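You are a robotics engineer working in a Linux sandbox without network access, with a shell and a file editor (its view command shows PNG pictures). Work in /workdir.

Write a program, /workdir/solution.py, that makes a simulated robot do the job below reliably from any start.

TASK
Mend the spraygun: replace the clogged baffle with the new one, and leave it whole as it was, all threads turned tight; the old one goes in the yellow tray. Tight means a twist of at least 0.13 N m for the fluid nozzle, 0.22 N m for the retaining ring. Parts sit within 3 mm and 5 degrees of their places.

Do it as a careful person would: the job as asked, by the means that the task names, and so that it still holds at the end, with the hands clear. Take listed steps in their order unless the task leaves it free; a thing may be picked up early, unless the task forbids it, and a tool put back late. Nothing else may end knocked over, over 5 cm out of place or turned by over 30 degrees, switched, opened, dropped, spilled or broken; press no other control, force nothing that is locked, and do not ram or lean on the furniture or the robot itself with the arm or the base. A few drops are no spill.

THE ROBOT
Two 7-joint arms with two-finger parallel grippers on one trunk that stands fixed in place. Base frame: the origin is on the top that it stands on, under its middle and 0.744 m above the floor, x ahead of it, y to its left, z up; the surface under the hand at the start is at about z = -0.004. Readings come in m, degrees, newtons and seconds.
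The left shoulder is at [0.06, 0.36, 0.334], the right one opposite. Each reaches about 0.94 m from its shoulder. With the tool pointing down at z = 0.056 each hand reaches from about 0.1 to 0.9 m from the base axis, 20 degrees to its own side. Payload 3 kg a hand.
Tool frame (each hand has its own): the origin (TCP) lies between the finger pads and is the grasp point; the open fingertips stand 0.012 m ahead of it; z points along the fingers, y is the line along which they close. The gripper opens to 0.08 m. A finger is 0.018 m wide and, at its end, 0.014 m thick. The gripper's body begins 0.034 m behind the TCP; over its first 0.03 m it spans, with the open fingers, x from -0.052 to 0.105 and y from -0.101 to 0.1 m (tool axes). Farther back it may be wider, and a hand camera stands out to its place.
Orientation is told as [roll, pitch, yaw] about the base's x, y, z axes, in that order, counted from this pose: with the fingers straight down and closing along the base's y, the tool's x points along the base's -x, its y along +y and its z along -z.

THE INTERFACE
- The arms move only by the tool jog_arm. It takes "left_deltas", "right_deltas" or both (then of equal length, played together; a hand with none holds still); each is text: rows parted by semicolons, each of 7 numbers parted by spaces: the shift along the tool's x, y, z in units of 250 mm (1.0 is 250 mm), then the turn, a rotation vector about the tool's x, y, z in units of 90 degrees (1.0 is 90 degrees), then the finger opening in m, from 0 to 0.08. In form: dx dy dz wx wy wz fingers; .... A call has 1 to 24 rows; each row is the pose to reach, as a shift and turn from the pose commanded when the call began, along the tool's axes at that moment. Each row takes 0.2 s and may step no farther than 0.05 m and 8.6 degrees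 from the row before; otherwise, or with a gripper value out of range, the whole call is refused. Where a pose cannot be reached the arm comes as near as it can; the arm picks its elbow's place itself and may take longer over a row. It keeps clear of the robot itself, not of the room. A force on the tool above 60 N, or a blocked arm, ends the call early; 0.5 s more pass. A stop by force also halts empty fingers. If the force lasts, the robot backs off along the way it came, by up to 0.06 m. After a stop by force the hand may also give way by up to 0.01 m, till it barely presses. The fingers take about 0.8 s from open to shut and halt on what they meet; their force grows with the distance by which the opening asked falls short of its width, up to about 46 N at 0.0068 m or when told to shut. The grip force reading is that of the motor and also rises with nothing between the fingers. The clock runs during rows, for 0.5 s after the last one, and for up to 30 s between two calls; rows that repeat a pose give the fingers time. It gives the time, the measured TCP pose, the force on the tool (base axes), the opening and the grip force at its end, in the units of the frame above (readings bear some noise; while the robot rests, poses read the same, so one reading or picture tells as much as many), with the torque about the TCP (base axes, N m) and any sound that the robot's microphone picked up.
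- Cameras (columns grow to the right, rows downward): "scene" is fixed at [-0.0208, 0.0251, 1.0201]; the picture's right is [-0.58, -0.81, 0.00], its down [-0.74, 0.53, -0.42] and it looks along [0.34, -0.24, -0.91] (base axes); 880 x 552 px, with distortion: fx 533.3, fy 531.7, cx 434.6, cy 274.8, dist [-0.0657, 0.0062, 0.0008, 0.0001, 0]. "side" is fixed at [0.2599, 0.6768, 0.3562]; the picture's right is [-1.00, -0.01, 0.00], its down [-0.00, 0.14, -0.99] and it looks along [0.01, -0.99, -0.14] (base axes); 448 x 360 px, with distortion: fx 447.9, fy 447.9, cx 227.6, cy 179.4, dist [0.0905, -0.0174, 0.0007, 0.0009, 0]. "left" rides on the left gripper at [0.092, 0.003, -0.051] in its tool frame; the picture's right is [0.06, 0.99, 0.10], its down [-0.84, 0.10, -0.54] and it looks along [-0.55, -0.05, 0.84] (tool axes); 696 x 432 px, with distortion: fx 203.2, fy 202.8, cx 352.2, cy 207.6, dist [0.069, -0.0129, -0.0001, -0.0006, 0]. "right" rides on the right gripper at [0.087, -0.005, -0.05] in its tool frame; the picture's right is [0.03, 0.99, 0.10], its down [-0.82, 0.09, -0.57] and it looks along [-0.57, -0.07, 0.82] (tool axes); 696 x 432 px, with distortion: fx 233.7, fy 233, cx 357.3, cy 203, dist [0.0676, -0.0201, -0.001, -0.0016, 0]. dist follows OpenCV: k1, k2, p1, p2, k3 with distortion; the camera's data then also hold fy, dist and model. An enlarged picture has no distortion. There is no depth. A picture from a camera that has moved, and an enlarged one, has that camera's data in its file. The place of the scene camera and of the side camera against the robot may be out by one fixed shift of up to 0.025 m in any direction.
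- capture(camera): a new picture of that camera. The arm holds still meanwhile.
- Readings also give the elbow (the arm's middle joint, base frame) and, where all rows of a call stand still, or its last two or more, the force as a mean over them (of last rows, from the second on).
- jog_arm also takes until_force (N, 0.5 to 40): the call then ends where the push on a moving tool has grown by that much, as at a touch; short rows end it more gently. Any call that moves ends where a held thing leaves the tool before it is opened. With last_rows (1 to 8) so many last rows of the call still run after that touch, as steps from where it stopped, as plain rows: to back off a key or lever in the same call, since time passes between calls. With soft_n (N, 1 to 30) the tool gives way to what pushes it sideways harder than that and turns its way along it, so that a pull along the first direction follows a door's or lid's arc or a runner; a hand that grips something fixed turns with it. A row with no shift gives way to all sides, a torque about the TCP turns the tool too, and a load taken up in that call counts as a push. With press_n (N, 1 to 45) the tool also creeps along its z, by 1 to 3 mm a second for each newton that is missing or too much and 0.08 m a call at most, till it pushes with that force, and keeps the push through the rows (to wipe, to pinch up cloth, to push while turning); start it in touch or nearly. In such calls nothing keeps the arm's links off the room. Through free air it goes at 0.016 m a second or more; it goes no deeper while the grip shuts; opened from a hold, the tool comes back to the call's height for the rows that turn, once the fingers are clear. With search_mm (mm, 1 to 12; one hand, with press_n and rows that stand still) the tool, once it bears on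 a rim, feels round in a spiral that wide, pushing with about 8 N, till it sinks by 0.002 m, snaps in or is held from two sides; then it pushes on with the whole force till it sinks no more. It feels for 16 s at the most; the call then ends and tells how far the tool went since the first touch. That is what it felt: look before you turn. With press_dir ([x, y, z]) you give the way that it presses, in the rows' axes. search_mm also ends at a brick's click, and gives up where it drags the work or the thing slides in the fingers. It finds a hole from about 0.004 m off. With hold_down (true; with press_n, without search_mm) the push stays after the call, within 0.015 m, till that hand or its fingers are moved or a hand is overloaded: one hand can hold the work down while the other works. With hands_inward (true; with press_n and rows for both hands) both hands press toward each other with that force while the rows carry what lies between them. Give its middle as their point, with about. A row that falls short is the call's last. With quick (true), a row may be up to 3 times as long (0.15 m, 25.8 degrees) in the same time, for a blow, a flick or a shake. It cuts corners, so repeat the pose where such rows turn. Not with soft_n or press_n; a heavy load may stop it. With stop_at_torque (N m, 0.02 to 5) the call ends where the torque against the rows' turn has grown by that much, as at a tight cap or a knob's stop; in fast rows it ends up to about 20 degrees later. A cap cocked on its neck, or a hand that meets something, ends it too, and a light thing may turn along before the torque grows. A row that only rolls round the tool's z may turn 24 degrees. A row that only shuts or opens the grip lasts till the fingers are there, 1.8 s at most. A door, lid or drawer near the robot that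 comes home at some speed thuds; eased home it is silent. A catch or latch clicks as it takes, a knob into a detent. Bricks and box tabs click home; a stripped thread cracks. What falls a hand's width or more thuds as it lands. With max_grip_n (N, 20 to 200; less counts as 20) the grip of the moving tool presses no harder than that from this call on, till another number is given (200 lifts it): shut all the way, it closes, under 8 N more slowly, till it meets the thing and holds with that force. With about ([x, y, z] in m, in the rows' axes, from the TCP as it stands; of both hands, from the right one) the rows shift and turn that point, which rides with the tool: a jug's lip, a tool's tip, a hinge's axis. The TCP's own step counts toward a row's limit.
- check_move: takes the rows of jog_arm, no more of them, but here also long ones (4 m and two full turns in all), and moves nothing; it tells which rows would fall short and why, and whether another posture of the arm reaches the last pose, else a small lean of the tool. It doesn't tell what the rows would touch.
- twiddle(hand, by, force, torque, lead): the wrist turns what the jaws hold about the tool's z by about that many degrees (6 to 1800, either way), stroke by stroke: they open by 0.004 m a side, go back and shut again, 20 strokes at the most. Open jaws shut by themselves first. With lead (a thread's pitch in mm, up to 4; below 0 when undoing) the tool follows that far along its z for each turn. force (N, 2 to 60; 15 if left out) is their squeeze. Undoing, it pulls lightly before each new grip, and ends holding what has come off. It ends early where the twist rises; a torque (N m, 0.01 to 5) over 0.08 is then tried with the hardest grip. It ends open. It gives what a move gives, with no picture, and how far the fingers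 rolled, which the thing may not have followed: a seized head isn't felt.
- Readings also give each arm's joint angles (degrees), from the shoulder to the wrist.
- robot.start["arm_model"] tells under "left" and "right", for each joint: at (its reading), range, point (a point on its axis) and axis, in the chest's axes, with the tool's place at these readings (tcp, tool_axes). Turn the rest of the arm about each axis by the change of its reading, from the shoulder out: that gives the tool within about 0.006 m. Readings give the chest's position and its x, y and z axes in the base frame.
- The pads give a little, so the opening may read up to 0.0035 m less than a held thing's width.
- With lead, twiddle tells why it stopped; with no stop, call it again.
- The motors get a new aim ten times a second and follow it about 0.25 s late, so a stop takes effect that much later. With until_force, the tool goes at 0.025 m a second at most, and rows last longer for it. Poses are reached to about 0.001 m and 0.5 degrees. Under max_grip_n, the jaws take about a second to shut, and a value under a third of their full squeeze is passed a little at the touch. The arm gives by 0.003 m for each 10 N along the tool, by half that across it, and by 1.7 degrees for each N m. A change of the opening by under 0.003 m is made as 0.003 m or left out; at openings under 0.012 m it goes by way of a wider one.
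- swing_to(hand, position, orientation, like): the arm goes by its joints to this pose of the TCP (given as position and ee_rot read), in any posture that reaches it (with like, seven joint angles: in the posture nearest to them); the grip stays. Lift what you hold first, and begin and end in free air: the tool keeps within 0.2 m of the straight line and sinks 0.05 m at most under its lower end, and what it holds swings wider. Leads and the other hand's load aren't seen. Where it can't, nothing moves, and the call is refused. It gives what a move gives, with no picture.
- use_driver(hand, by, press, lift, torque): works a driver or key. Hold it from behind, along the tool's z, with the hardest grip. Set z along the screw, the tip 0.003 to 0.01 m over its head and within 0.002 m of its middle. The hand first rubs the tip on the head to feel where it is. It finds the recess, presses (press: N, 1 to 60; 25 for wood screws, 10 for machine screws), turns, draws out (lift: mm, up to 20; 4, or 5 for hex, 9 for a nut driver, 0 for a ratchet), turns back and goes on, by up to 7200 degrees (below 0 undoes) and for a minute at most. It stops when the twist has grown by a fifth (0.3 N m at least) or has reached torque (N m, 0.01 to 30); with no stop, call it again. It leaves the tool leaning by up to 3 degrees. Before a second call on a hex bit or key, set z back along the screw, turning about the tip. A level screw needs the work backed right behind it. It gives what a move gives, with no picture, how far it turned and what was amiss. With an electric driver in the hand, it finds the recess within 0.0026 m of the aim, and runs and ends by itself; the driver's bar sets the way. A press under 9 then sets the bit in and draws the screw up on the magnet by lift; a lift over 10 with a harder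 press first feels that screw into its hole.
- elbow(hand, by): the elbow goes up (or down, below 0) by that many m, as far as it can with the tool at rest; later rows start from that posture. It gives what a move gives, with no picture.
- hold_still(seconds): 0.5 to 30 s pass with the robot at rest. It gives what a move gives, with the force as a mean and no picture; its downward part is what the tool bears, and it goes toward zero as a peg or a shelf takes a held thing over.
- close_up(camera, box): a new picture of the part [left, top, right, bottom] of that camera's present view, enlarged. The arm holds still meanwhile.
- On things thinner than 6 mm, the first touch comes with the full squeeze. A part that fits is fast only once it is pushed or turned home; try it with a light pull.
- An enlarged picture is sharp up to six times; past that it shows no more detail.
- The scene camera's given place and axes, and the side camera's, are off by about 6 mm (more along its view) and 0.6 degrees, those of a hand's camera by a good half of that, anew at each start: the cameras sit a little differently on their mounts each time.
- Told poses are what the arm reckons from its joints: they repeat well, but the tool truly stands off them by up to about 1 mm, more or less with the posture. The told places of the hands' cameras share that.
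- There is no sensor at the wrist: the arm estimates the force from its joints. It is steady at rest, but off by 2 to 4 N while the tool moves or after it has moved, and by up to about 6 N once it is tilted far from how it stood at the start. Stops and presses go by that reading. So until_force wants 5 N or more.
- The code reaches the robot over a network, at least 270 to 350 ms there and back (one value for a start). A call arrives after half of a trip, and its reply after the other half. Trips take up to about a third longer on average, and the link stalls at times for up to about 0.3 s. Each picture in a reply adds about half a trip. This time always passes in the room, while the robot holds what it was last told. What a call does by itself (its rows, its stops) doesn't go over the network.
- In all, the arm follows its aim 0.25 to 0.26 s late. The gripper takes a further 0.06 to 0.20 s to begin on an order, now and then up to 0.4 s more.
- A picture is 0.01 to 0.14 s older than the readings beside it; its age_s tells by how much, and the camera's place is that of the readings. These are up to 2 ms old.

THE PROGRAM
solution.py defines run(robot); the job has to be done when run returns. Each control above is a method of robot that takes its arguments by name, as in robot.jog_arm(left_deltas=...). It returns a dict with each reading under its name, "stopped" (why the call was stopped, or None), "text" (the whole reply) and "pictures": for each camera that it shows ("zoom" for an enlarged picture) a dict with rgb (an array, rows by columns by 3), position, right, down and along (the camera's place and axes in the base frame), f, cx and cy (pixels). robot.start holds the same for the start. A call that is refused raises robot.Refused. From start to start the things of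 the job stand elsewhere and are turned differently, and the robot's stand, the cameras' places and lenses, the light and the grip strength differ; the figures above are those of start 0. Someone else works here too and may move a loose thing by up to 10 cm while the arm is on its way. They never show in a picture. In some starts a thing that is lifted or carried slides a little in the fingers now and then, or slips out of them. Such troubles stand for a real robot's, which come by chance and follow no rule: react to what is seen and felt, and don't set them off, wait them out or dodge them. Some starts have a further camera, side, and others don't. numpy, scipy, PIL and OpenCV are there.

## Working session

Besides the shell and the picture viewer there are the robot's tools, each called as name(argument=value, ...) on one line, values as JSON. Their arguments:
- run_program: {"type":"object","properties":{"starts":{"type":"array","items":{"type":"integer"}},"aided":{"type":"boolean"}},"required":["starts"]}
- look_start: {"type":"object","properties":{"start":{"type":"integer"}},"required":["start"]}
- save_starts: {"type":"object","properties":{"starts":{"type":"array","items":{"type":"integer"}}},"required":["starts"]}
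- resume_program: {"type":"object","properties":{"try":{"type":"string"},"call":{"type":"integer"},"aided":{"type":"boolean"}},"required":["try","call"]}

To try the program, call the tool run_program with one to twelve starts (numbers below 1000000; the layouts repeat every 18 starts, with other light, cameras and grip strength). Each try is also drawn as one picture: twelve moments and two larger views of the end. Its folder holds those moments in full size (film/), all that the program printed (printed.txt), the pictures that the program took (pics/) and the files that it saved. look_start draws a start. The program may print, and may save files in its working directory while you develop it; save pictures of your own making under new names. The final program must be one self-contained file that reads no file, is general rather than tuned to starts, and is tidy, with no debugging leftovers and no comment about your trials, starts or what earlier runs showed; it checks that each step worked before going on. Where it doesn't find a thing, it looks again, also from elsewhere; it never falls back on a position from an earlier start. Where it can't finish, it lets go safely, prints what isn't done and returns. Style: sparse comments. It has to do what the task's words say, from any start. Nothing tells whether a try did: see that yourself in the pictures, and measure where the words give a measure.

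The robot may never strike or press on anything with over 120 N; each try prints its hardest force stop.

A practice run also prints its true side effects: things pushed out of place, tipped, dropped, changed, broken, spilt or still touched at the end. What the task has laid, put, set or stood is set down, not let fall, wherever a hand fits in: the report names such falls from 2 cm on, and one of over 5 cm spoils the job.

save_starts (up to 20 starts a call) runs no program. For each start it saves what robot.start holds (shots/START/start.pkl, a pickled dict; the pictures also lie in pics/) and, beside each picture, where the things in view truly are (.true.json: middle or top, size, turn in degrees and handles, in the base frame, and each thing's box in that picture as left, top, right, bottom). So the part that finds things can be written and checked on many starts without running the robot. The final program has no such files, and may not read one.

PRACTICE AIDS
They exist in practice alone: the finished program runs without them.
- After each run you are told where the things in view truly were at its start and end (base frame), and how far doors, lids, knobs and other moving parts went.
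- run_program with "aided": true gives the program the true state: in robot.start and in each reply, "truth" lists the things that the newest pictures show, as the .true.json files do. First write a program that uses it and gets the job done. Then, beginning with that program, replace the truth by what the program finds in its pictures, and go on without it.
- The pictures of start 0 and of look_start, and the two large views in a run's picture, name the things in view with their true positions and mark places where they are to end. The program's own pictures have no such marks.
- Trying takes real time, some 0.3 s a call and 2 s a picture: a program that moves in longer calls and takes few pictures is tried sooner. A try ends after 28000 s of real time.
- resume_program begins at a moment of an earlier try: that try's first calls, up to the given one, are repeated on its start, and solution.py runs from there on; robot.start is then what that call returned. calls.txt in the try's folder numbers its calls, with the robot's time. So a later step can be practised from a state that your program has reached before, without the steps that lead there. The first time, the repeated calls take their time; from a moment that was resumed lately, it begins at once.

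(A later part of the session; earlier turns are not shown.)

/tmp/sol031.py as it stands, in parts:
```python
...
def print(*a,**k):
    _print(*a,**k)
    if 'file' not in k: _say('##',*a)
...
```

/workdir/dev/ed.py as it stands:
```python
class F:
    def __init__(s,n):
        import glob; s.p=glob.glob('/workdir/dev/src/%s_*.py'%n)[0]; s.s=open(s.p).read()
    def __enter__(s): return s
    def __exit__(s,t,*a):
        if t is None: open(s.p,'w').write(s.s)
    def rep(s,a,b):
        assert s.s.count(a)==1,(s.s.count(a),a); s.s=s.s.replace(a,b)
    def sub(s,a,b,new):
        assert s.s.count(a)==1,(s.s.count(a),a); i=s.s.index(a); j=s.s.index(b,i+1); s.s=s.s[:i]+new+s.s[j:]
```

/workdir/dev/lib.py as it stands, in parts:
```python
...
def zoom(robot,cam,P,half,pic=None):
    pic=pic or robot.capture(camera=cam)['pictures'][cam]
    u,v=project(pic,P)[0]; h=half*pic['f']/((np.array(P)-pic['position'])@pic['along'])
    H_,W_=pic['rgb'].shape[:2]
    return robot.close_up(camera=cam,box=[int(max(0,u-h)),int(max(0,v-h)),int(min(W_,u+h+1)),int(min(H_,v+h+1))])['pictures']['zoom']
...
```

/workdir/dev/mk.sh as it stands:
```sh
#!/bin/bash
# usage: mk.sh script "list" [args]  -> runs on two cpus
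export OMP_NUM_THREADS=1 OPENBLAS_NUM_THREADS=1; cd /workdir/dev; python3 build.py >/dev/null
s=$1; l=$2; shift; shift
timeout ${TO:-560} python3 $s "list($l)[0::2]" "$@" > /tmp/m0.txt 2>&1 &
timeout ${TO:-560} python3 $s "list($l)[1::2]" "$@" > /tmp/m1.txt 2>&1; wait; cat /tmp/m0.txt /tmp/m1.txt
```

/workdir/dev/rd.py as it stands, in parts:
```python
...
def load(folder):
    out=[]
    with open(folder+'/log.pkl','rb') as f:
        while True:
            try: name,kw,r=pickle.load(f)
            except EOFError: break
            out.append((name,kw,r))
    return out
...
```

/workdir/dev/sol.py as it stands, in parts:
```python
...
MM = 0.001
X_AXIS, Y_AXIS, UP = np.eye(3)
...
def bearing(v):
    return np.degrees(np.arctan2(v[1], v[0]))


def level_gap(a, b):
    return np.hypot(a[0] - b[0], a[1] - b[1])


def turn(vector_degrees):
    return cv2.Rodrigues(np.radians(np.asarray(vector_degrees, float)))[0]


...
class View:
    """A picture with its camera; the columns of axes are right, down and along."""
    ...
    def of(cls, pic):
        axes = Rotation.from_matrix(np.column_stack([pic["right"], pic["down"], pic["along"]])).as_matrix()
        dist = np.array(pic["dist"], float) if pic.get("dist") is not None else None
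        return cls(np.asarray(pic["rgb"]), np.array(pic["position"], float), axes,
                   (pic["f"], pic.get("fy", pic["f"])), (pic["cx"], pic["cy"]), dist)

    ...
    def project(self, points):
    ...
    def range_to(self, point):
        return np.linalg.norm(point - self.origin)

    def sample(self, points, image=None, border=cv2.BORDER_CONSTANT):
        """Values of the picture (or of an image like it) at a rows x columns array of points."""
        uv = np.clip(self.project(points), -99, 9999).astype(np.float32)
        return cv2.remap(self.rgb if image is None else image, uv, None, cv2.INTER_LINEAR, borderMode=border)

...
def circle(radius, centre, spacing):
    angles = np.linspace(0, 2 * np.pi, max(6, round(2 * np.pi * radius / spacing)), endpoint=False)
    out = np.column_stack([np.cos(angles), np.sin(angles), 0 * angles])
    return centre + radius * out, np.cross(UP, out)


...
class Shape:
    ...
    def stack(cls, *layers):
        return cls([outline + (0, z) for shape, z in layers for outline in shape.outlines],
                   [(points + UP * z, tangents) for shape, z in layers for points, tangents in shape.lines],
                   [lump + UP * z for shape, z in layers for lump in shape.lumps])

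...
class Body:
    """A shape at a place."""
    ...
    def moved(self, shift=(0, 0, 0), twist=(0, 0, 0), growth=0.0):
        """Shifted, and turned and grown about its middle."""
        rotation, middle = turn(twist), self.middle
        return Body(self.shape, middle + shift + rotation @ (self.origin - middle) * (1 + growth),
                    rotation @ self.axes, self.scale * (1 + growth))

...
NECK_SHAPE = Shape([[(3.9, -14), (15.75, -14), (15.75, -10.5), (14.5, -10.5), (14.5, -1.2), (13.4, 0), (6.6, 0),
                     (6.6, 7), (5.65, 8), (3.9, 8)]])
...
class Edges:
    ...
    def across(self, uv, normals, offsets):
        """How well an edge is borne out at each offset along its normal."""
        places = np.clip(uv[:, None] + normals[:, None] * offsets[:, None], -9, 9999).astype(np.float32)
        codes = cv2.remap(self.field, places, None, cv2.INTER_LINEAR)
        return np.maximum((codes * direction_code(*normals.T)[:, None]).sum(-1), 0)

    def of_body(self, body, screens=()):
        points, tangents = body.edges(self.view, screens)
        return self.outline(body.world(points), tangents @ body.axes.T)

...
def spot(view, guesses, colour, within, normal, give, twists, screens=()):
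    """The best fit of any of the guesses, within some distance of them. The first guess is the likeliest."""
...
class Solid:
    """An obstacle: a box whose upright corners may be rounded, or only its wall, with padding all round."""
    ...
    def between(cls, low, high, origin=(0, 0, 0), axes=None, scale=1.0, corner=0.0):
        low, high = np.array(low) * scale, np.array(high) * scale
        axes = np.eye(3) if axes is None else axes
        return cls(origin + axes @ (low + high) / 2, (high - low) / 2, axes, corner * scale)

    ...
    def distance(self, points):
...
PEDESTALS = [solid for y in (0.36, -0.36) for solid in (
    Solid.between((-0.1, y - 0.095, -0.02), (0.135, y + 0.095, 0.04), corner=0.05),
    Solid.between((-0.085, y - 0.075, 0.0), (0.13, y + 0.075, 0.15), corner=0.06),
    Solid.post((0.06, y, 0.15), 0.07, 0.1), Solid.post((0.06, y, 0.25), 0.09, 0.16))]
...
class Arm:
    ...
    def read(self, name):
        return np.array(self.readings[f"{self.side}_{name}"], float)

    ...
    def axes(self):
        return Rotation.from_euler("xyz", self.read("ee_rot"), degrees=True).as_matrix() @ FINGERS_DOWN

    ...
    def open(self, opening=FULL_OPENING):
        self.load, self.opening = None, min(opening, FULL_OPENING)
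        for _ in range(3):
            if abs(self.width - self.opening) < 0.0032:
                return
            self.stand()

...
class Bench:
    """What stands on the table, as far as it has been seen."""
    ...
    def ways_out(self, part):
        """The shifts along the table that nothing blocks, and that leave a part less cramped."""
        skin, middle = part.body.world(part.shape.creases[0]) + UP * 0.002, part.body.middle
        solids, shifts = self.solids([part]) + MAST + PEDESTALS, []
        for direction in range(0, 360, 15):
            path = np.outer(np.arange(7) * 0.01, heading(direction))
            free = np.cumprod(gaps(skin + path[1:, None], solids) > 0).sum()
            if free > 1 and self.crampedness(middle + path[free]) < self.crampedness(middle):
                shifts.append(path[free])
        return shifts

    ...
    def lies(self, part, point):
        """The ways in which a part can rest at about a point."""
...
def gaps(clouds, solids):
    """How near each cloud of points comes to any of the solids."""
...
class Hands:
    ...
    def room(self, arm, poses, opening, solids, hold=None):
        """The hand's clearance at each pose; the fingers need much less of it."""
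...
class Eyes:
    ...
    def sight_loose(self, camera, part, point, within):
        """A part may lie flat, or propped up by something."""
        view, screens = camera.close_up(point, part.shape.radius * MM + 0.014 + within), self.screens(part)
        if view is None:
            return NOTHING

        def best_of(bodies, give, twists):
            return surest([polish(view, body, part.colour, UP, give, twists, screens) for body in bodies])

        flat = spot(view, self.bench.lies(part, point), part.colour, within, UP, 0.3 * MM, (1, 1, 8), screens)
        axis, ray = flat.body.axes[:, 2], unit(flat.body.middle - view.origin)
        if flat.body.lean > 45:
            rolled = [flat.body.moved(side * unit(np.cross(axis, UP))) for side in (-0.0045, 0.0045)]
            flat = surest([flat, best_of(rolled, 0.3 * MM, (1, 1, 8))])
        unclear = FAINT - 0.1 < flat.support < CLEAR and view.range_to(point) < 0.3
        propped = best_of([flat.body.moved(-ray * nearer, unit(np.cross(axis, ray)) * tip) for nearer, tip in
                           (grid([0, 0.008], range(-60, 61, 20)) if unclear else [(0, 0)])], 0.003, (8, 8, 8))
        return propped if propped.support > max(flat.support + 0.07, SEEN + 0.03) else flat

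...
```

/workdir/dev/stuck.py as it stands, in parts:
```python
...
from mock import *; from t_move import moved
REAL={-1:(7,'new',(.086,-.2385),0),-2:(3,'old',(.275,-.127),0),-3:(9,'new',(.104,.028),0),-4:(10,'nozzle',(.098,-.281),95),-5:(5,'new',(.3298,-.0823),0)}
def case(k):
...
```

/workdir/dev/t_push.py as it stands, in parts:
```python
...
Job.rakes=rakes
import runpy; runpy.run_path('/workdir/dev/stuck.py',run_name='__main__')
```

View /workdir/runs/048_start216/film.png

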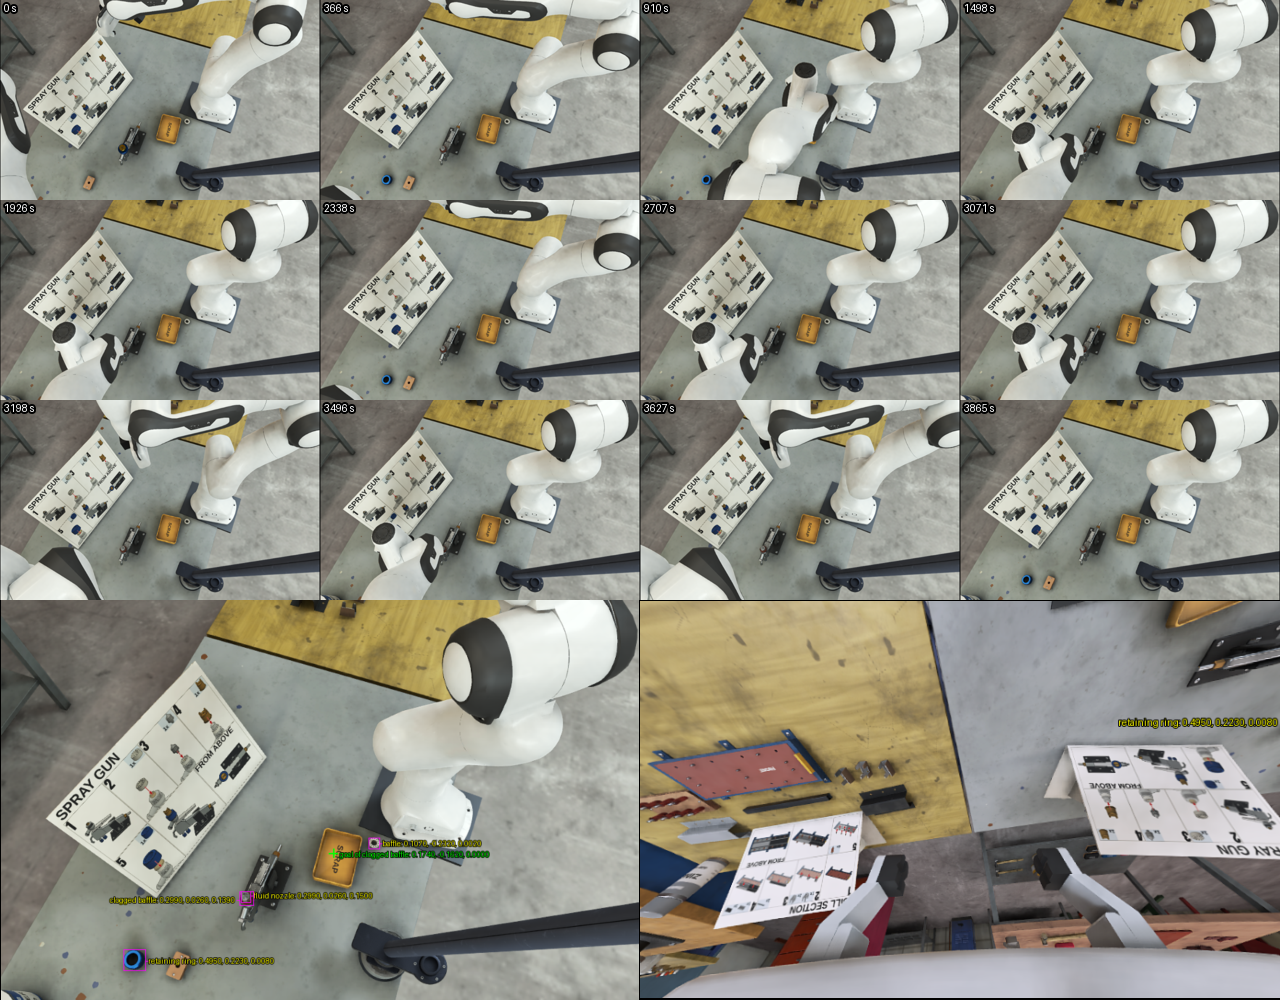

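```bash
cd /workdir && cat > /tmp/t42.py <<'E'
import glob,json,numpy as np,cv2
P=np.array([.1,.27,.009]); ims=[]; nz=0
fs=sorted(glob.glob('runs/048_start216/pics/*.json'),key=lambda f:int(f.split('/')[-1].split('_')[0]))
for f in fs:
    n=int(f.split('/')[-1].split('_')[0])
    if not 128<n<330: continue
    j=json.load(open(f)); d=P-j['position']; x,y,z=[d@j[k] for k in ('right','down','along')]
    if z<=0: continue
    x,y=x/z,y/z; r2=x*x+y*y; k=j.get('dist') or [0,0]; g=1+k[0]*r2+k[1]*r2*r2
    u,v=j['cx']+j['f']*x*g,j['cy']+j['f']*y*g; im=cv2.imread(f[:-4]+'png')
    if 0<u<im.shape[1] and 0<v<im.shape[0] and r2<4:
        cv2.circle(im,(int(u),int(v)),int(.04*j['f']/z),(255,0,255),1); im=cv2.resize(im,(600,380)); cv2.putText(im,f.split('/')[-1]+' %.2f'%np.linalg.norm(d),(3,15),0,.5,(0,0,255),1); ims.append(im)
print(len(ims)); ims=(ims+[ims[0]*0]*9)[:9]
cv2.imwrite('/tmp/m.png',np.vstack([np.hstack(ims[i:i+3]) for i in (0,3,6)]))
E
python3 /tmp/t42.py
```

```text
25
```

View /tmp/m.png

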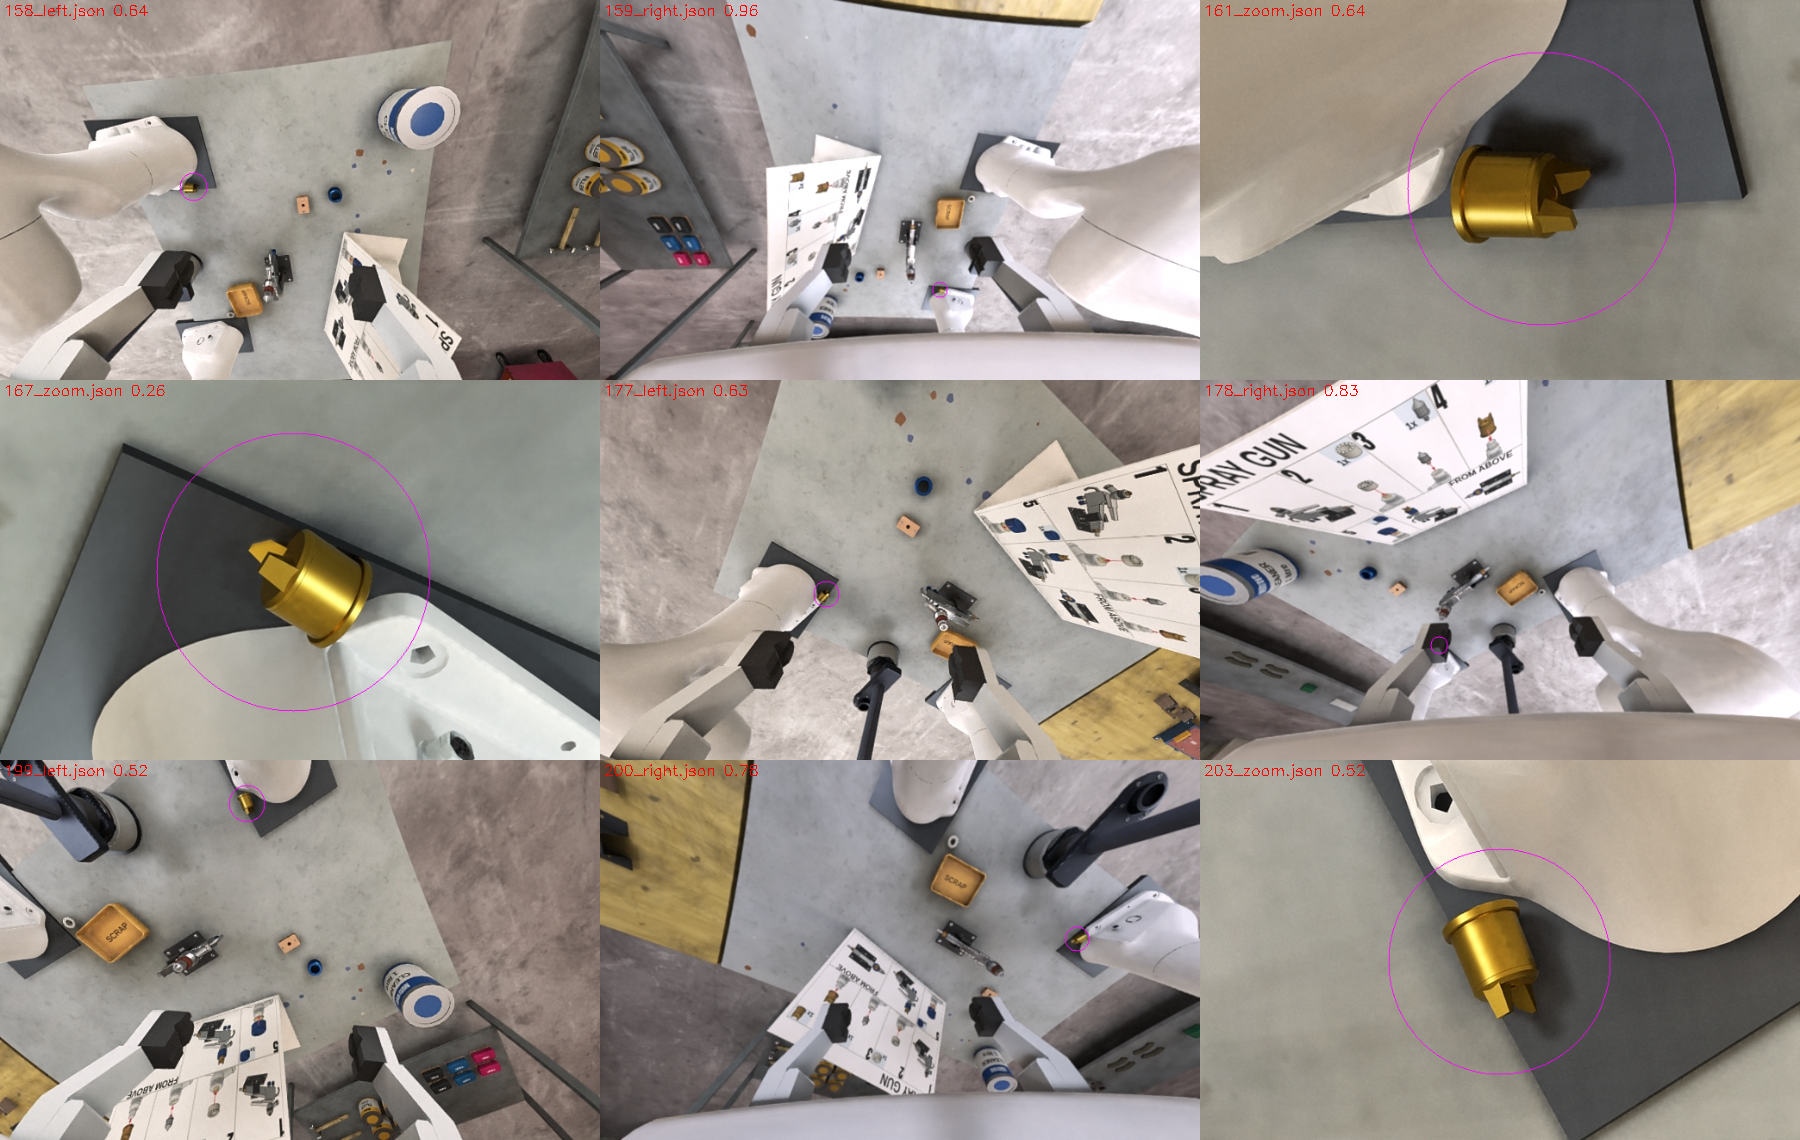

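```bash
cd /workdir && awk '/^class View/,0' dev/src/a_geometry.py; awk '/^class Camera/,/^class Arm/' dev/src/d_arm.py | head -75; sed -n 200,232p dev/src/b_shapes.py; sed -n 40,56p dev/src/e_bench.py; head -5 dev/src/g_job.py
```

```text
class View:
    """A picture with its camera; the columns of axes are right, down and along."""

    def __init__(self, rgb, origin, axes, focal, centre, dist=None, grey=None):
        self.rgb, self.origin, self.axes = rgb, origin, axes
        self.focal, self.centre, self.dist, self.grey = np.asarray(focal), np.asarray(centre), dist, grey

    @classmethod
    def of(cls, pic):
        axes = Rotation.from_matrix(np.column_stack([pic["right"], pic["down"], pic["along"]])).as_matrix()
        dist = np.array(pic["dist"], float) if pic.get("dist") is not None else None
        return cls(np.asarray(pic["rgb"]), np.array(pic["position"], float), axes,
                   (pic["f"], pic.get("fy", pic["f"])), (pic["cx"], pic["cy"]), dist)

    def placed(self, origin, axes):
        return View(self.rgb, origin, axes, self.focal, self.centre, self.dist, self.grey)

    @property
    def size(self):
        return np.array(self.rgb.shape[1::-1])

    def project(self, points):
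        local = (np.asarray(points) - self.origin) @ self.axes
        depth = np.maximum(local[..., 2], 1e-4)
        x, y = local[..., 0] / depth, local[..., 1] / depth
        if self.dist is not None:
            k1, k2, p1, p2, k3 = self.dist
            x, y = np.clip(x, -9, 9), np.clip(y, -9, 9)
            r2 = np.minimum(x * x + y * y, 3.5)
            gain = 1 + r2 * (k1 + r2 * (k2 + r2 * k3))
            x, y = (x * gain + 2 * p1 * x * y + p2 * (r2 + 2 * x * x),
                    y * gain + p1 * (r2 + 2 * y * y) + 2 * p2 * x * y)
        return np.stack([x, y], -1) * self.focal + self.centre

    def shows(self, points, border=0):
        uv = self.project(points)
        return np.all((uv >= border) & (uv <= self.size - 1 - border), axis=-1)

    def range_to(self, point):
        return np.linalg.norm(point - self.origin)

    def sample(self, points, image=None, border=cv2.BORDER_CONSTANT):
        """Values of the picture (or of an image like it) at a rows x columns array of points."""
        uv = np.clip(self.project(points), -99, 9999).astype(np.float32)
        return cv2.remap(self.rgb if image is None else image, uv, None, cv2.INTER_LINEAR, borderMode=border)

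    def tones(self, points):
        """Hue, saturation and brightness at a rows x columns array of points; the table is grey and 1."""
        return cv2.cvtColor((self.sample(points) / self.grey).astype(np.float32), cv2.COLOR_RGB2HSV)

    def without(self, solids):
        """The view with the solids blacked out."""
        rgb = self.rgb.copy()
        for solid in solids:
            points = solid.filling()
            ahead = unit(points - self.origin) @ self.axes[:, 2] > 0.2
            if ahead.sum() > 2:
                cv2.fillConvexPoly(rgb, cv2.convexHull(self.project(points[ahead]).astype(np.int32)), (0, 0, 0))
        return View(rgb, self.origin, self.axes, self.focal, self.centre, self.dist, self.grey)

    def facing(self, point, half, pixel):
        """The same sight by an ideal camera aimed at the point, with pixels of a given size there."""
        n = 2 * round(half / pixel)
        along = unit(point - self.origin)
        right = unit(np.cross(self.axes[:, 1], along))
        down = np.cross(along, right)
        steps = (np.arange(n) - (n - 1) / 2) * pixel
        plane = point + steps[None, :, None] * right + steps[:, None, None] * down
        shrink = np.linalg.norm(self.project(point + right * pixel) - self.project(point))
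        image = self.rgb.astype(np.float32)
        if shrink > 1.2:
            image = cv2.GaussianBlur(image, (0, 0), 0.4 * min(shrink, 12))
        return View(self.sample(plane, image, cv2.BORDER_REPLICATE), self.origin,
                    np.column_stack([right, down, along]), [self.range_to(point) / pixel] * 2,
                    [(n - 1) / 2] * 2, grey=self.grey)


class Camera:
    """A camera, with a correction (a shift and a turn in its own axes) of the place that is told for it."""

    def __init__(self, robot, name):
        self.robot, self.name = robot, name
        self.first = View.of(robot.start["pictures"][name])
        self.correction = np.zeros(6)
        self.grey = np.full(3, 128.0)

    def told(self):
        return self.first

    @staticmethod
    def nudged(view, axes, correction):
        return view.placed(view.origin + axes @ correction[:3], turn(axes @ correction[3:6]) @ view.axes)

    def corrected(self, view):
        view = self.nudged(view, self.told().axes, self.correction)
        view.grey = self.grey
        return view

    def capture(self):
        return self.corrected(View.of(self.robot.capture(camera=self.name)["pictures"][self.name]))

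    def close_up(self, point, half):
        """An enlarged view of what lies round a point, or None if that is out of sight."""
        view = self.corrected(self.told())
        if not view.shows(point, 3):
            return None
        along = unit(point - view.origin)
        across = unit(np.cross(along, view.axes[:, :2].T))
        uv = view.project(point + half * np.vstack([across, -across]))
        low = np.clip(np.floor(uv.min(0)), 0, view.size - 17)
        high = np.clip(np.ceil(uv.max(0)), low + 16, view.size)
        box = [int(v) for v in (*low, *high)]
        return self.corrected(View.of(self.robot.close_up(camera=self.name, box=box)["pictures"]["zoom"]))


class HandCamera(Camera):
    def __init__(self, robot, arm):
        super().__init__(robot, arm.side)
        self.arm = arm
        self.mount = self.in_tool_frame(self.first)

    def in_tool_frame(self, view):
        return view.placed(self.arm.axes.T @ (view.origin - self.arm.point), self.arm.axes.T @ view.axes)

    def told_at(self, point, axes):
        return self.mount.placed(point + axes @ self.mount.origin, axes @ self.mount.axes)

    def told(self):
        return self.told_at(self.arm.point, self.arm.axes)

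    def sight_pads(self):
        """Shifts the camera till it sees the finger pads where they are; gives the sightings."""
        arm, axes = self.arm, self.told().axes
        pads = [Body(shape, arm.point + arm.axes[:, 1] * side * arm.width / 2, arm.axes)
                for side, shape in PAD_SHAPES.items()]
        views = [self.close_up(pad.middle, 0.03).facing(pad.middle, 0.03, 0.25 * MM) for pad in pads]
        edges = [Edges(view, contrast=0.05) for view in views]

        def scene(x):
            return [(e, self.nudged(view, axes, np.r_[x, 0, 0, 0]), pad) for e, view, pad in zip(edges, views, pads)]

        def support(shift):
            return sum(e.support(pad.moved(-axes @ shift)) for e, pad in zip(rough, pads))

        rough = [Edges(view.facing(pad.middle, 0.03, 0.5 * MM), contrast=0.1) for view, pad in zip(views, pads)]
        shifts = [axes.T @ (pad.origin - body.origin) for e, pad in zip(rough, pads) for _, body, _ in e.search(
            [pad.moved(e.view.axes[:, 2] * depth) for depth in np.arange(-0.016, 0.017, 0.001)], 0.013)]
        self.correction[:3] += refine(scene, [0.01] * 3, start=max(shifts, key=support))
        return [(e, e.view, axes, pad) for e, pad in zip(edges, pads) if e.support(pad) > 0.35]


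class Arm:

    def __init__(self, name, shape, colour, width=0.0, tip=0.0, foot=0.0, seat=0.0, period=0, leans=(0,),
                 thread=None, grip=35):
        self.name, self.shape, self.colour, self.thread, self.grip = name, shape, colour, thread, grip
        self.width, self.tip, self.foot, self.seat, self.period, self.leans = width, tip, foot, seat, period, leans
        self.body = self.hold = None
        self.fallen = self.lost = False

    def spun(self, body):
        step = 10 if self.period < 90 else 15
        return [body.moved(twist=body.axes[:, 2] * spin) for spin in range(0, max(self.period, 1), step)]

    def seen_as(self, body):
        """Takes a new sighting; of the turns that look alike, the one nearest to the last is meant."""
        spin = turn_vector(body.axes.T @ self.body.axes)[2]
        self.body = body.moved(twist=body.axes[:, 2] * (spin - wrap(spin, self.period or 1)))

    def resting(self, point, scale):
        """The ways in which it can lie with its middle over a point of a floor."""
        bodies = []
        for lean in self.leans:
            body = Body(self.shape, point, turn(Y_AXIS * lean), scale)
            body = body.moved([*(point - body.middle)[:2], point[2] - body.bottom])
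            if lean % 180:
                rolled = self.spun(body)[::3]
                bodies += [other.moved(twist=UP * yaw) for other in rolled for yaw in range(0, 360, 15)]
            else:
                bodies += self.spun(body)
        return bodies


    def __init__(self):
        self.table, self.scale = 0.0, 1.05
        self.gun = self.tray = None
        self.easel, self.tins = [], []
        self.ring = Part("retaining ring", RING_SHAPE, BLUE, 38.5, tip=11, seat=-7, leans=(0, 90, 180),
                         thread=Thread(1.25, 4.5, 0.22))
        self.cap = Part("air cap", CAP_SHAPE, BRASS, 24.4, tip=5.5, seat=10.3, period=180,
                        leans=(0, 95, 135, 180))
        self.nozzle = Part("fluid nozzle", NOZZLE_SHAPE, STEEL, 16.8, tip=11.8, foot=8.7, seat=1.6, period=30,
                           leans=(95, 133, 53), thread=Thread(1.0, 2.7, 0.13))
        self.old, self.new = (Part(name, BAFFLE_SHAPE, colour, 24.7, tip=2.2, period=30, leans=(0, 90), grip=25)
                              for name, colour in (("clogged baffle", RED), ("new baffle", WHITE)))
        self.parts = [self.ring, self.cap, self.nozzle, self.old, self.new]
        self.head = Part("gun's head", Shape.stack((CAP_SHAPE, self.cap.seat), (RING_SHAPE, self.ring.seat)), BLUE,
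                         period=180)
        self.block = Part("nozzle rest", BLOCK_SHAPE, WOOD, period=180)

# ---------------------------------------------------------------- looking

FAINT, SEEN, CLEAR, SURE = 0.27, 0.34, 0.42, 0.52
```

```bash
cd /workdir && cat > /tmp/t43.py <<'E'
import sys,json,types,glob; sys.path.insert(0,'/workdir/dev')
import sol; from sol import *
NS=types.SimpleNamespace; np.set_printoptions(precision=1,suppress=True)
B=Bench(); B.table=-.004; B.scale=1.0; B.gun=Body(NECK_SHAPE,[.299,.026,.133],turn(UP*-87))
E=NS(bench=B,screens=lambda p:[]); P=np.array([.1,.27,.009]); ims=[]
for f in sorted(glob.glob('runs/048_start216/pics/*zoom.json'),key=lambda f:int(f.split('/')[-1].split('_')[0])):
    j=json.load(open(f)); j['rgb']=np.zeros((400,640,3)); v=View.of(j)
    if np.linalg.norm(v.project(P)-[320,200])>150: continue
    v.rgb=cv2.imread(f[:-4]+'png')[...,::-1].copy(); v.grey=np.array([140,143,133.])
    s=Eyes.sight_loose(E,NS(close_up=lambda *a:v),B.cap,P,.024)
    print(f[-14:],'%.2f %.2f'%(v.range_to(P),s.support),s.body.middle*1000,round(s.body.lean),round(bearing(s.body.axes[:,2])))
    e=s.edges; im=np.clip(e.view.rgb,0,255).astype(np.uint8)[...,::-1]; k=400/im.shape[0]
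    im=cv2.resize(im,(400,400),interpolation=cv2.INTER_CUBIC); uv,n=e.of_body(s.body)
    for p,q in zip((uv+.5)*k-.5,e.across(uv,n,np.linspace(-1,1,5)).max(1)): cv2.circle(im,(int(p[0]*16),int(p[1]*16)),12,(0,255,0) if q>.4 else (0,0,255),-1,cv2.LINE_AA,4)
    ims.append(im)
    if len(ims)==8: break
cv2.imwrite('/tmp/m.png',np.vstack([np.hstack(ims[i:i+4]) for i in (0,4)]))
E
python3 /tmp/t43.py
```

```text
/161_zoom.json 0.64 0.56 [ 94.8 268.3   8.7] 97 -9
/167_zoom.json 0.26 0.14 [ 96.5 271.7  10.9] 1 29
/203_zoom.json 0.52 0.52 [101.1 269.1   8.8] 95 -9
/209_zoom.json 0.26 0.10 [ 91.6 250.8  14. ] 134 -102
/264_zoom.json 0.52 0.54 [101.  269.1   8.8] 95 -9
/269_zoom.json 0.26 0.12 [ 97.7 253.6  14. ] 134 -99
/298_zoom.json 0.64 0.57 [ 95.4 268.2   8.7] 97 -9
/303_zoom.json 0.26 0.12 [ 95.6 254.2  14. ] 134 -104
```

View /tmp/m.png

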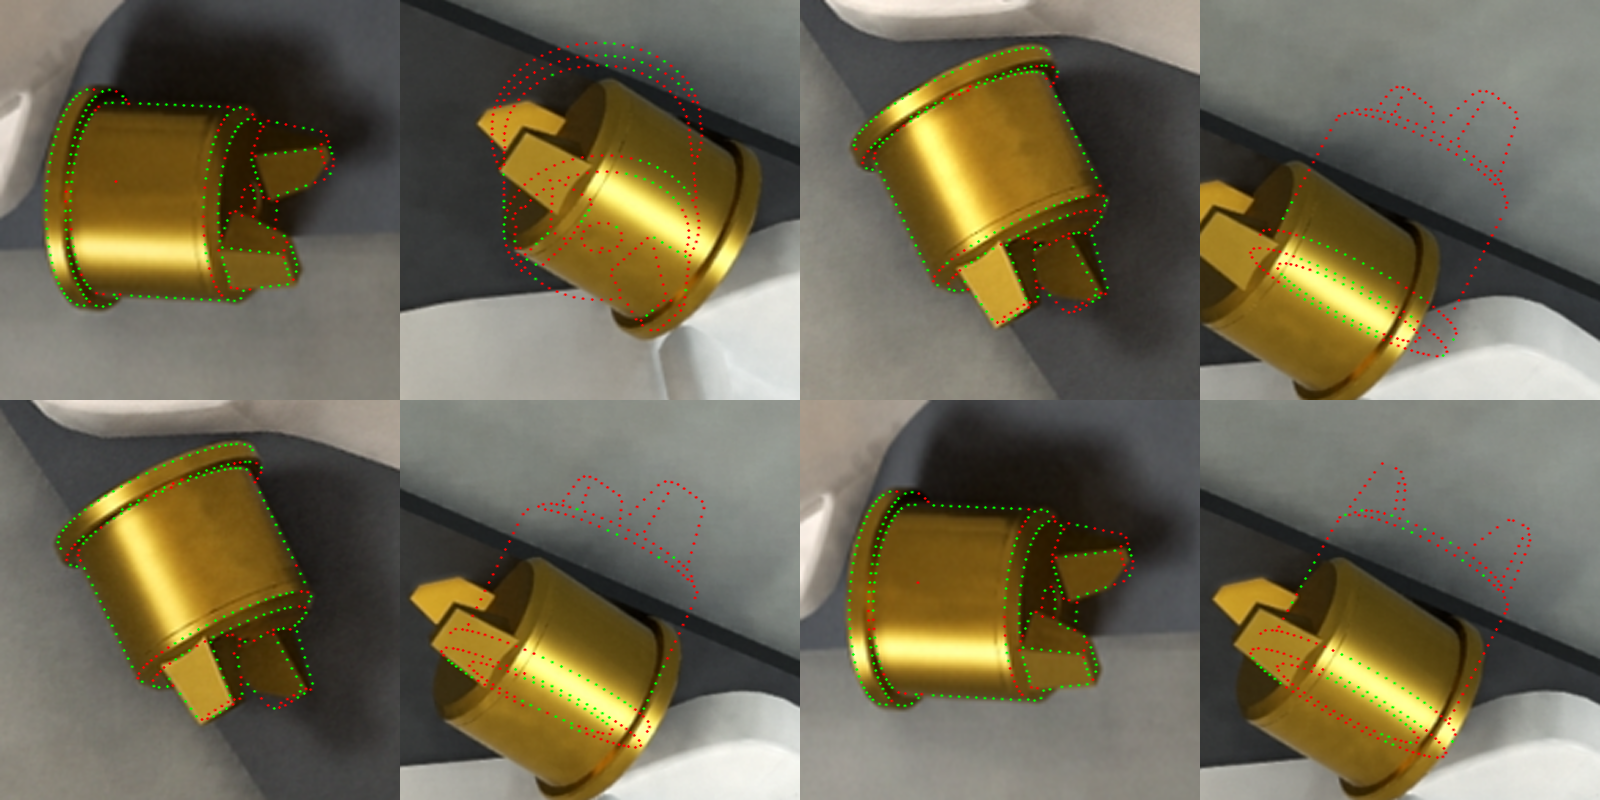

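```bash
cd /workdir && cat > /tmp/t44.py <<'E'
import sys,json,types,glob; sys.path.insert(0,'/workdir/dev')
import sol; from sol import *
ims=[]
for n in ('167_zoom','203_zoom','199_left','158_left'):
    f='runs/048_start216/pics/%s.json'%n; j=json.load(open(f)); j['rgb']=cv2.imread(f[:-4]+'png'); v=View.of(j)
    xs=np.arange(-.12,.2,.0005); ys=np.arange(.46,.22,-.0005)
    P=np.stack([*np.meshgrid(xs,ys),np.full((len(ys),len(xs)),-.004)],-1); im=v.sample(P).copy()
    for x in np.arange(-.1,.2,.02): im[::4,int(round((x+.12)/.0005))%640]=(0,0,255); cv2.putText(im,'%d'%round(x*100),(int((x+.12)/.0005),475),0,.4,(0,0,255))
    for y in np.arange(.24,.46,.02): im[int(round((.46-y)/.0005)),::4]=(0,0,255); cv2.putText(im,'%d'%round(y*100),(0,int((.46-y)/.0005)),0,.4,(0,0,255))
    im[np.abs(PEDESTALS[0].distance(P+UP*.014))<.0004]=(0,255,0); im[np.abs(PEDESTALS[1].distance(P+UP*.07))<.0004]=(255,0,0)
    ims.append(im)
cv2.imwrite('/tmp/m.png',np.vstack([np.hstack(ims[i:i+2]) for i in (0,2)]))
E
python3 /tmp/t44.py
```

```text
(no output)
```

View /tmp/m.png

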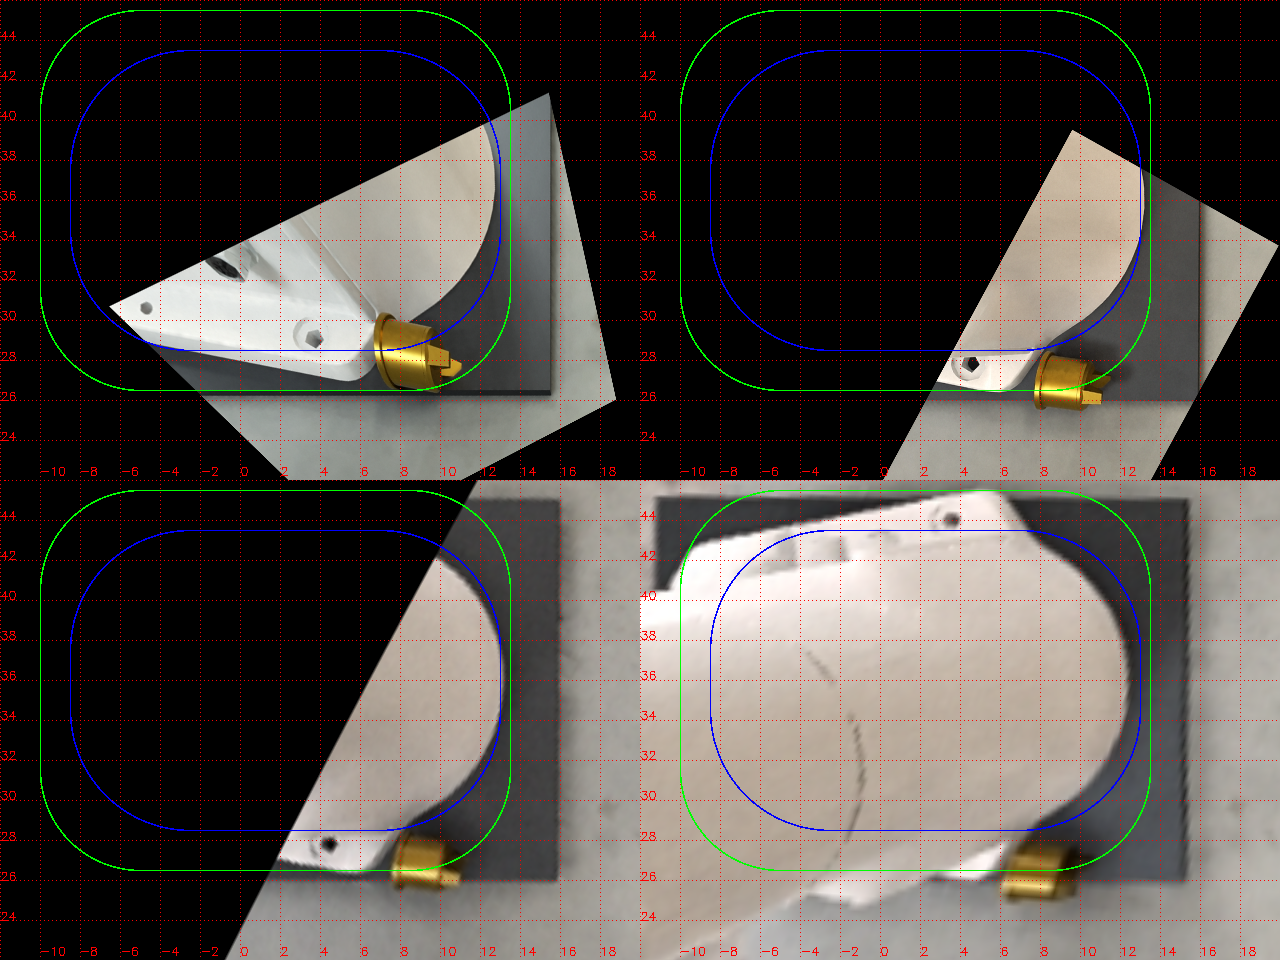

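```bash
cd /workdir/dev && python3 - <<'E'
from ed import F
with F('d') as f:
    f.rep('''    Solid.between((-0.1, y - 0.095, -0.02), (0.135, y + 0.095, 0.04), corner=0.05),
    Solid.between((-0.085, y - 0.075, 0.0), (0.13, y + 0.075, 0.15), corner=0.06),''','''    Solid.between((-0.1, y - 0.095, -0.02), (0.08, y + 0.095, 0.04), corner=0.03),
    Solid.between((-0.085, y - 0.075, -0.02), (0.132, y + 0.075, 0.15), corner=0.07),''')
with F('e') as f:
    f.rep('''            free = np.cumprod(gaps(skin + path[1:, None], solids) > 0).sum()''','''            room = gaps(skin + path[:, None], solids)
            free = np.cumprod(room[1:] > min(0, room[0])).sum()''')
with F('g') as f:
    f.rep('''        flat = spot(view, self.bench.lies(part, point), part.colour, within, UP, 0.3 * MM, (1, 1, 8), screens)''','''        guesses, last = self.bench.lies(part, point), part.body
        if last and 45 < last.lean < 170 and level_gap(last.middle, point) < MM:
            guesses.append(last)
        flat = spot(view, guesses, part.colour, within, UP, 0.3 * MM, (1, 1, 8), screens)''')
s=open('stuck.py').read()
s=s.replace("-5:(5,'new',(.3298,-.0823),0)}","-5:(5,'new',(.3298,-.0823),0),-6:(0,'cap',(.098,.27),95)}").replace("    else:\n        rng=","        if k==-6: b=b.moved(twist=UP*-9)\n    else:\n        rng=")
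open('stuck.py','w').write(s)
E
./mk.sh stuck.py "[-6,-4]" find; ./mk.sh stuck.py "[-6,-4,1230,1268,1219,1286]" rake; cat t_loose.py; cat /tmp/t22.py; cat drop.py
```

```text
[-6]
[-4]
-6 STUCK ir cap 95 [ 98. 270.] [-253. -187.] {'ped': 22} 3s
1230 STUCK nozzle 95 [124. -26.] [25. 23.] {'gun': 14, 'mast': 72} 10s
1219 STUCK ir cap 95 [ 57. -69.] [ -1. -69.] {'gun': 64, 'mast': 34} 10s
freed 0
-4 STUCK nozzle 95 [  98. -281.] [-180.  -35.] {'ped': 12} 4s
1268 STUCK baffle 90 [305. -42.] [-48.  12.] {'gun': 24, 'easel': 53} 7s
1286 STUCK nozzle 95 [ 356. -119.] [22. 59.] {'gun': 53, 'easel': 13} 7s
freed 0
import sys; sys.path.insert(0,'/workdir/dev'); pats=eval(sys.argv[1]); sys.argv=sys.argv[:1]
import sol,types,pickle; from sol import *
from replay import records
out=[]; pol=sol.polish; best=[]
def polish2(*a):
    s=pol(*a)
    if a[5][0]==8: best.append(s)
    return s
sol.polish=polish2
for pat in pats:
  for r in records(pat):
    if r['who']!='sight_loose':
        if 0:
            s=spot(*r['args']); out.append(('other',r['run'],r['n'],r['who'],r['part'],r['support'],s.support,np.linalg.norm(s.body.middle-r['body'].middle)))
        continue
    t=r['truth'].get({'new baffle':'baffle'}.get(r['part'],r['part'])); view,guesses,col,within=r['args'][:4]
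    if view.range_to(r['body'].middle)>.3 and r['part']!='nozzle rest' or r['support']>.55: continue
    B=Bench(); P={p.name:p for p in B.parts+[B.block]}[r['part']]; B.lies=lambda *a:guesses
    E=Eyes.__new__(Eyes); E.bench=B; E.screens=lambda p:r['args'][7]; best.clear()
    s=E.sight_loose(types.SimpleNamespace(close_up=lambda *a:view),P,guesses[0].middle,within); p=surest(best)
    def err(b):
        if not t: return (0,0)
        dl=abs(b.lean-t.get('tilt',b.lean)); return np.linalg.norm(b.middle-t['centre'])*1000,min(dl,180-dl) if 'baffle' in P.name else dl
    out.append(('loose',r['run'],r['n'],P.name,r['support'],*err(r['body']),s.support,*err(s.body),p.support,*err(p.body)))
pickle.dump(out,open('/tmp/loose_%s.pkl'%pats[0][-3:],'wb'))
import pickle,glob,numpy as np,collections
np.set_printoptions(precision=2,suppress=True,linewidth=200)
R=sum([pickle.load(open(f,'rb')) for f in glob.glob('/tmp/loose_*')],[])
D=collections.defaultdict(list)
for r in R:
    if r[0]=='other': D[r[3],r[4]].append(r[5:])
for k,v in D.items():
    v=np.array(v); print(k,len(v),'old',np.percentile(v[:,0],[0,10,50]),'new',np.percentile(v[:,1],[0,10,50]),'drop',np.sort(v[:,0]-v[:,1])[-3:],'moved',(v[:,2]>.0005).sum())
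L=[r for r in R if r[0]=='loose']
print('rest',[(round(float(r[4]),2),round(float(r[7]),2)) for r in L if 'rest' in r[3]])
L=[r for r in L if 'rest' not in r[3]]
good=lambda d,l:d<8 and l<15
for name,i in (('old',4),('new',7)):
    print(name,'accepted good',sum(r[i]>.34 and good(r[i+1],r[i+2]) for r in L),'accepted wrong',sum(r[i]>.34 and not good(r[i+1],r[i+2]) and r[i+1]<35 for r in L),'accepted false',sum(r[i]>.34 and r[i+1]>35 for r in L),'rejected, part near',sum(r[i]<=.34 and min(r[5],r[8])<25 for r in L))
print('propped false max',np.sort([r[10] for r in L if r[11]>35])[-5:])
for r in L:
    if min(r[5],r[8])<25 and not (r[7]>.34 and good(r[8],r[9])): print(r[1],r[2],r[3][-6:],'%.2f %d %d | %.2f %d %d | %.2f %d %d'%r[4:])
_CAP=1100
_rng=[None]; _due=[None]; _drops=[0]; _lift=Job.lift
def _lift2(self,arm,part,hold,way):
    if _rng[0] is None: _rng[0]=np.random.default_rng(int(abs(_R[0].start['left_position'][1])*1e5+abs(_R[0].start['pictures']['scene']['position'][1])*1e5)+_SALT)
    _due[0]=_rng[0].uniform(0.04,0.36) if _drops[0]<3 and _rng[0].random()<_PROB.get(part.name,0.3) else None
    return _lift(self,arm,part,hold,way)
Job.lift=_lift2
_SALT=0; _PROB={'fluid nozzle':0.5}
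def _jog(s,**kw):
    call=_Logged.__getattr__(s,'jog_arm'); k='left' if 'left_deltas' in kw else 'right'
    R=np.array([[float(v) for v in r.split()] for r in kw[k+'_deltas'].split(';')])
    if R[-1,6]>0: _due[0]=None
    if _due[0] is not None:
        d=np.cumsum(np.linalg.norm(np.diff(np.vstack([[0,0,0],R[:,:3]]),axis=0),axis=1))*.25
        if d[-1]<_due[0]: _due[0]-=d[-1]
        else:
            j=int(np.argmax(d>=_due[0])); R=R[:j+3].copy(); R=np.vstack([R]+[R[-1]]*(j+3-len(R))); R[j:,6]=s.last[k+'_grip_width']+.006 if k+'_grip_width' in s.last else .055
            _due[0]=None; _drops[0]+=1
            r=call(**{k+'_deltas':'; '.join(' '.join('%.6f'%v for v in x) for x in R)}); _say('INJECTED DROP',np.array(r[k+'_position'])*1000)
            r=call(**{k+'_deltas':'0 0 0 0 0 0 0'}); r=dict(r); r['stopped']='the held thing left the tool'; return r
    return call(**kw)
_Logged.jog_arm=_jog
```

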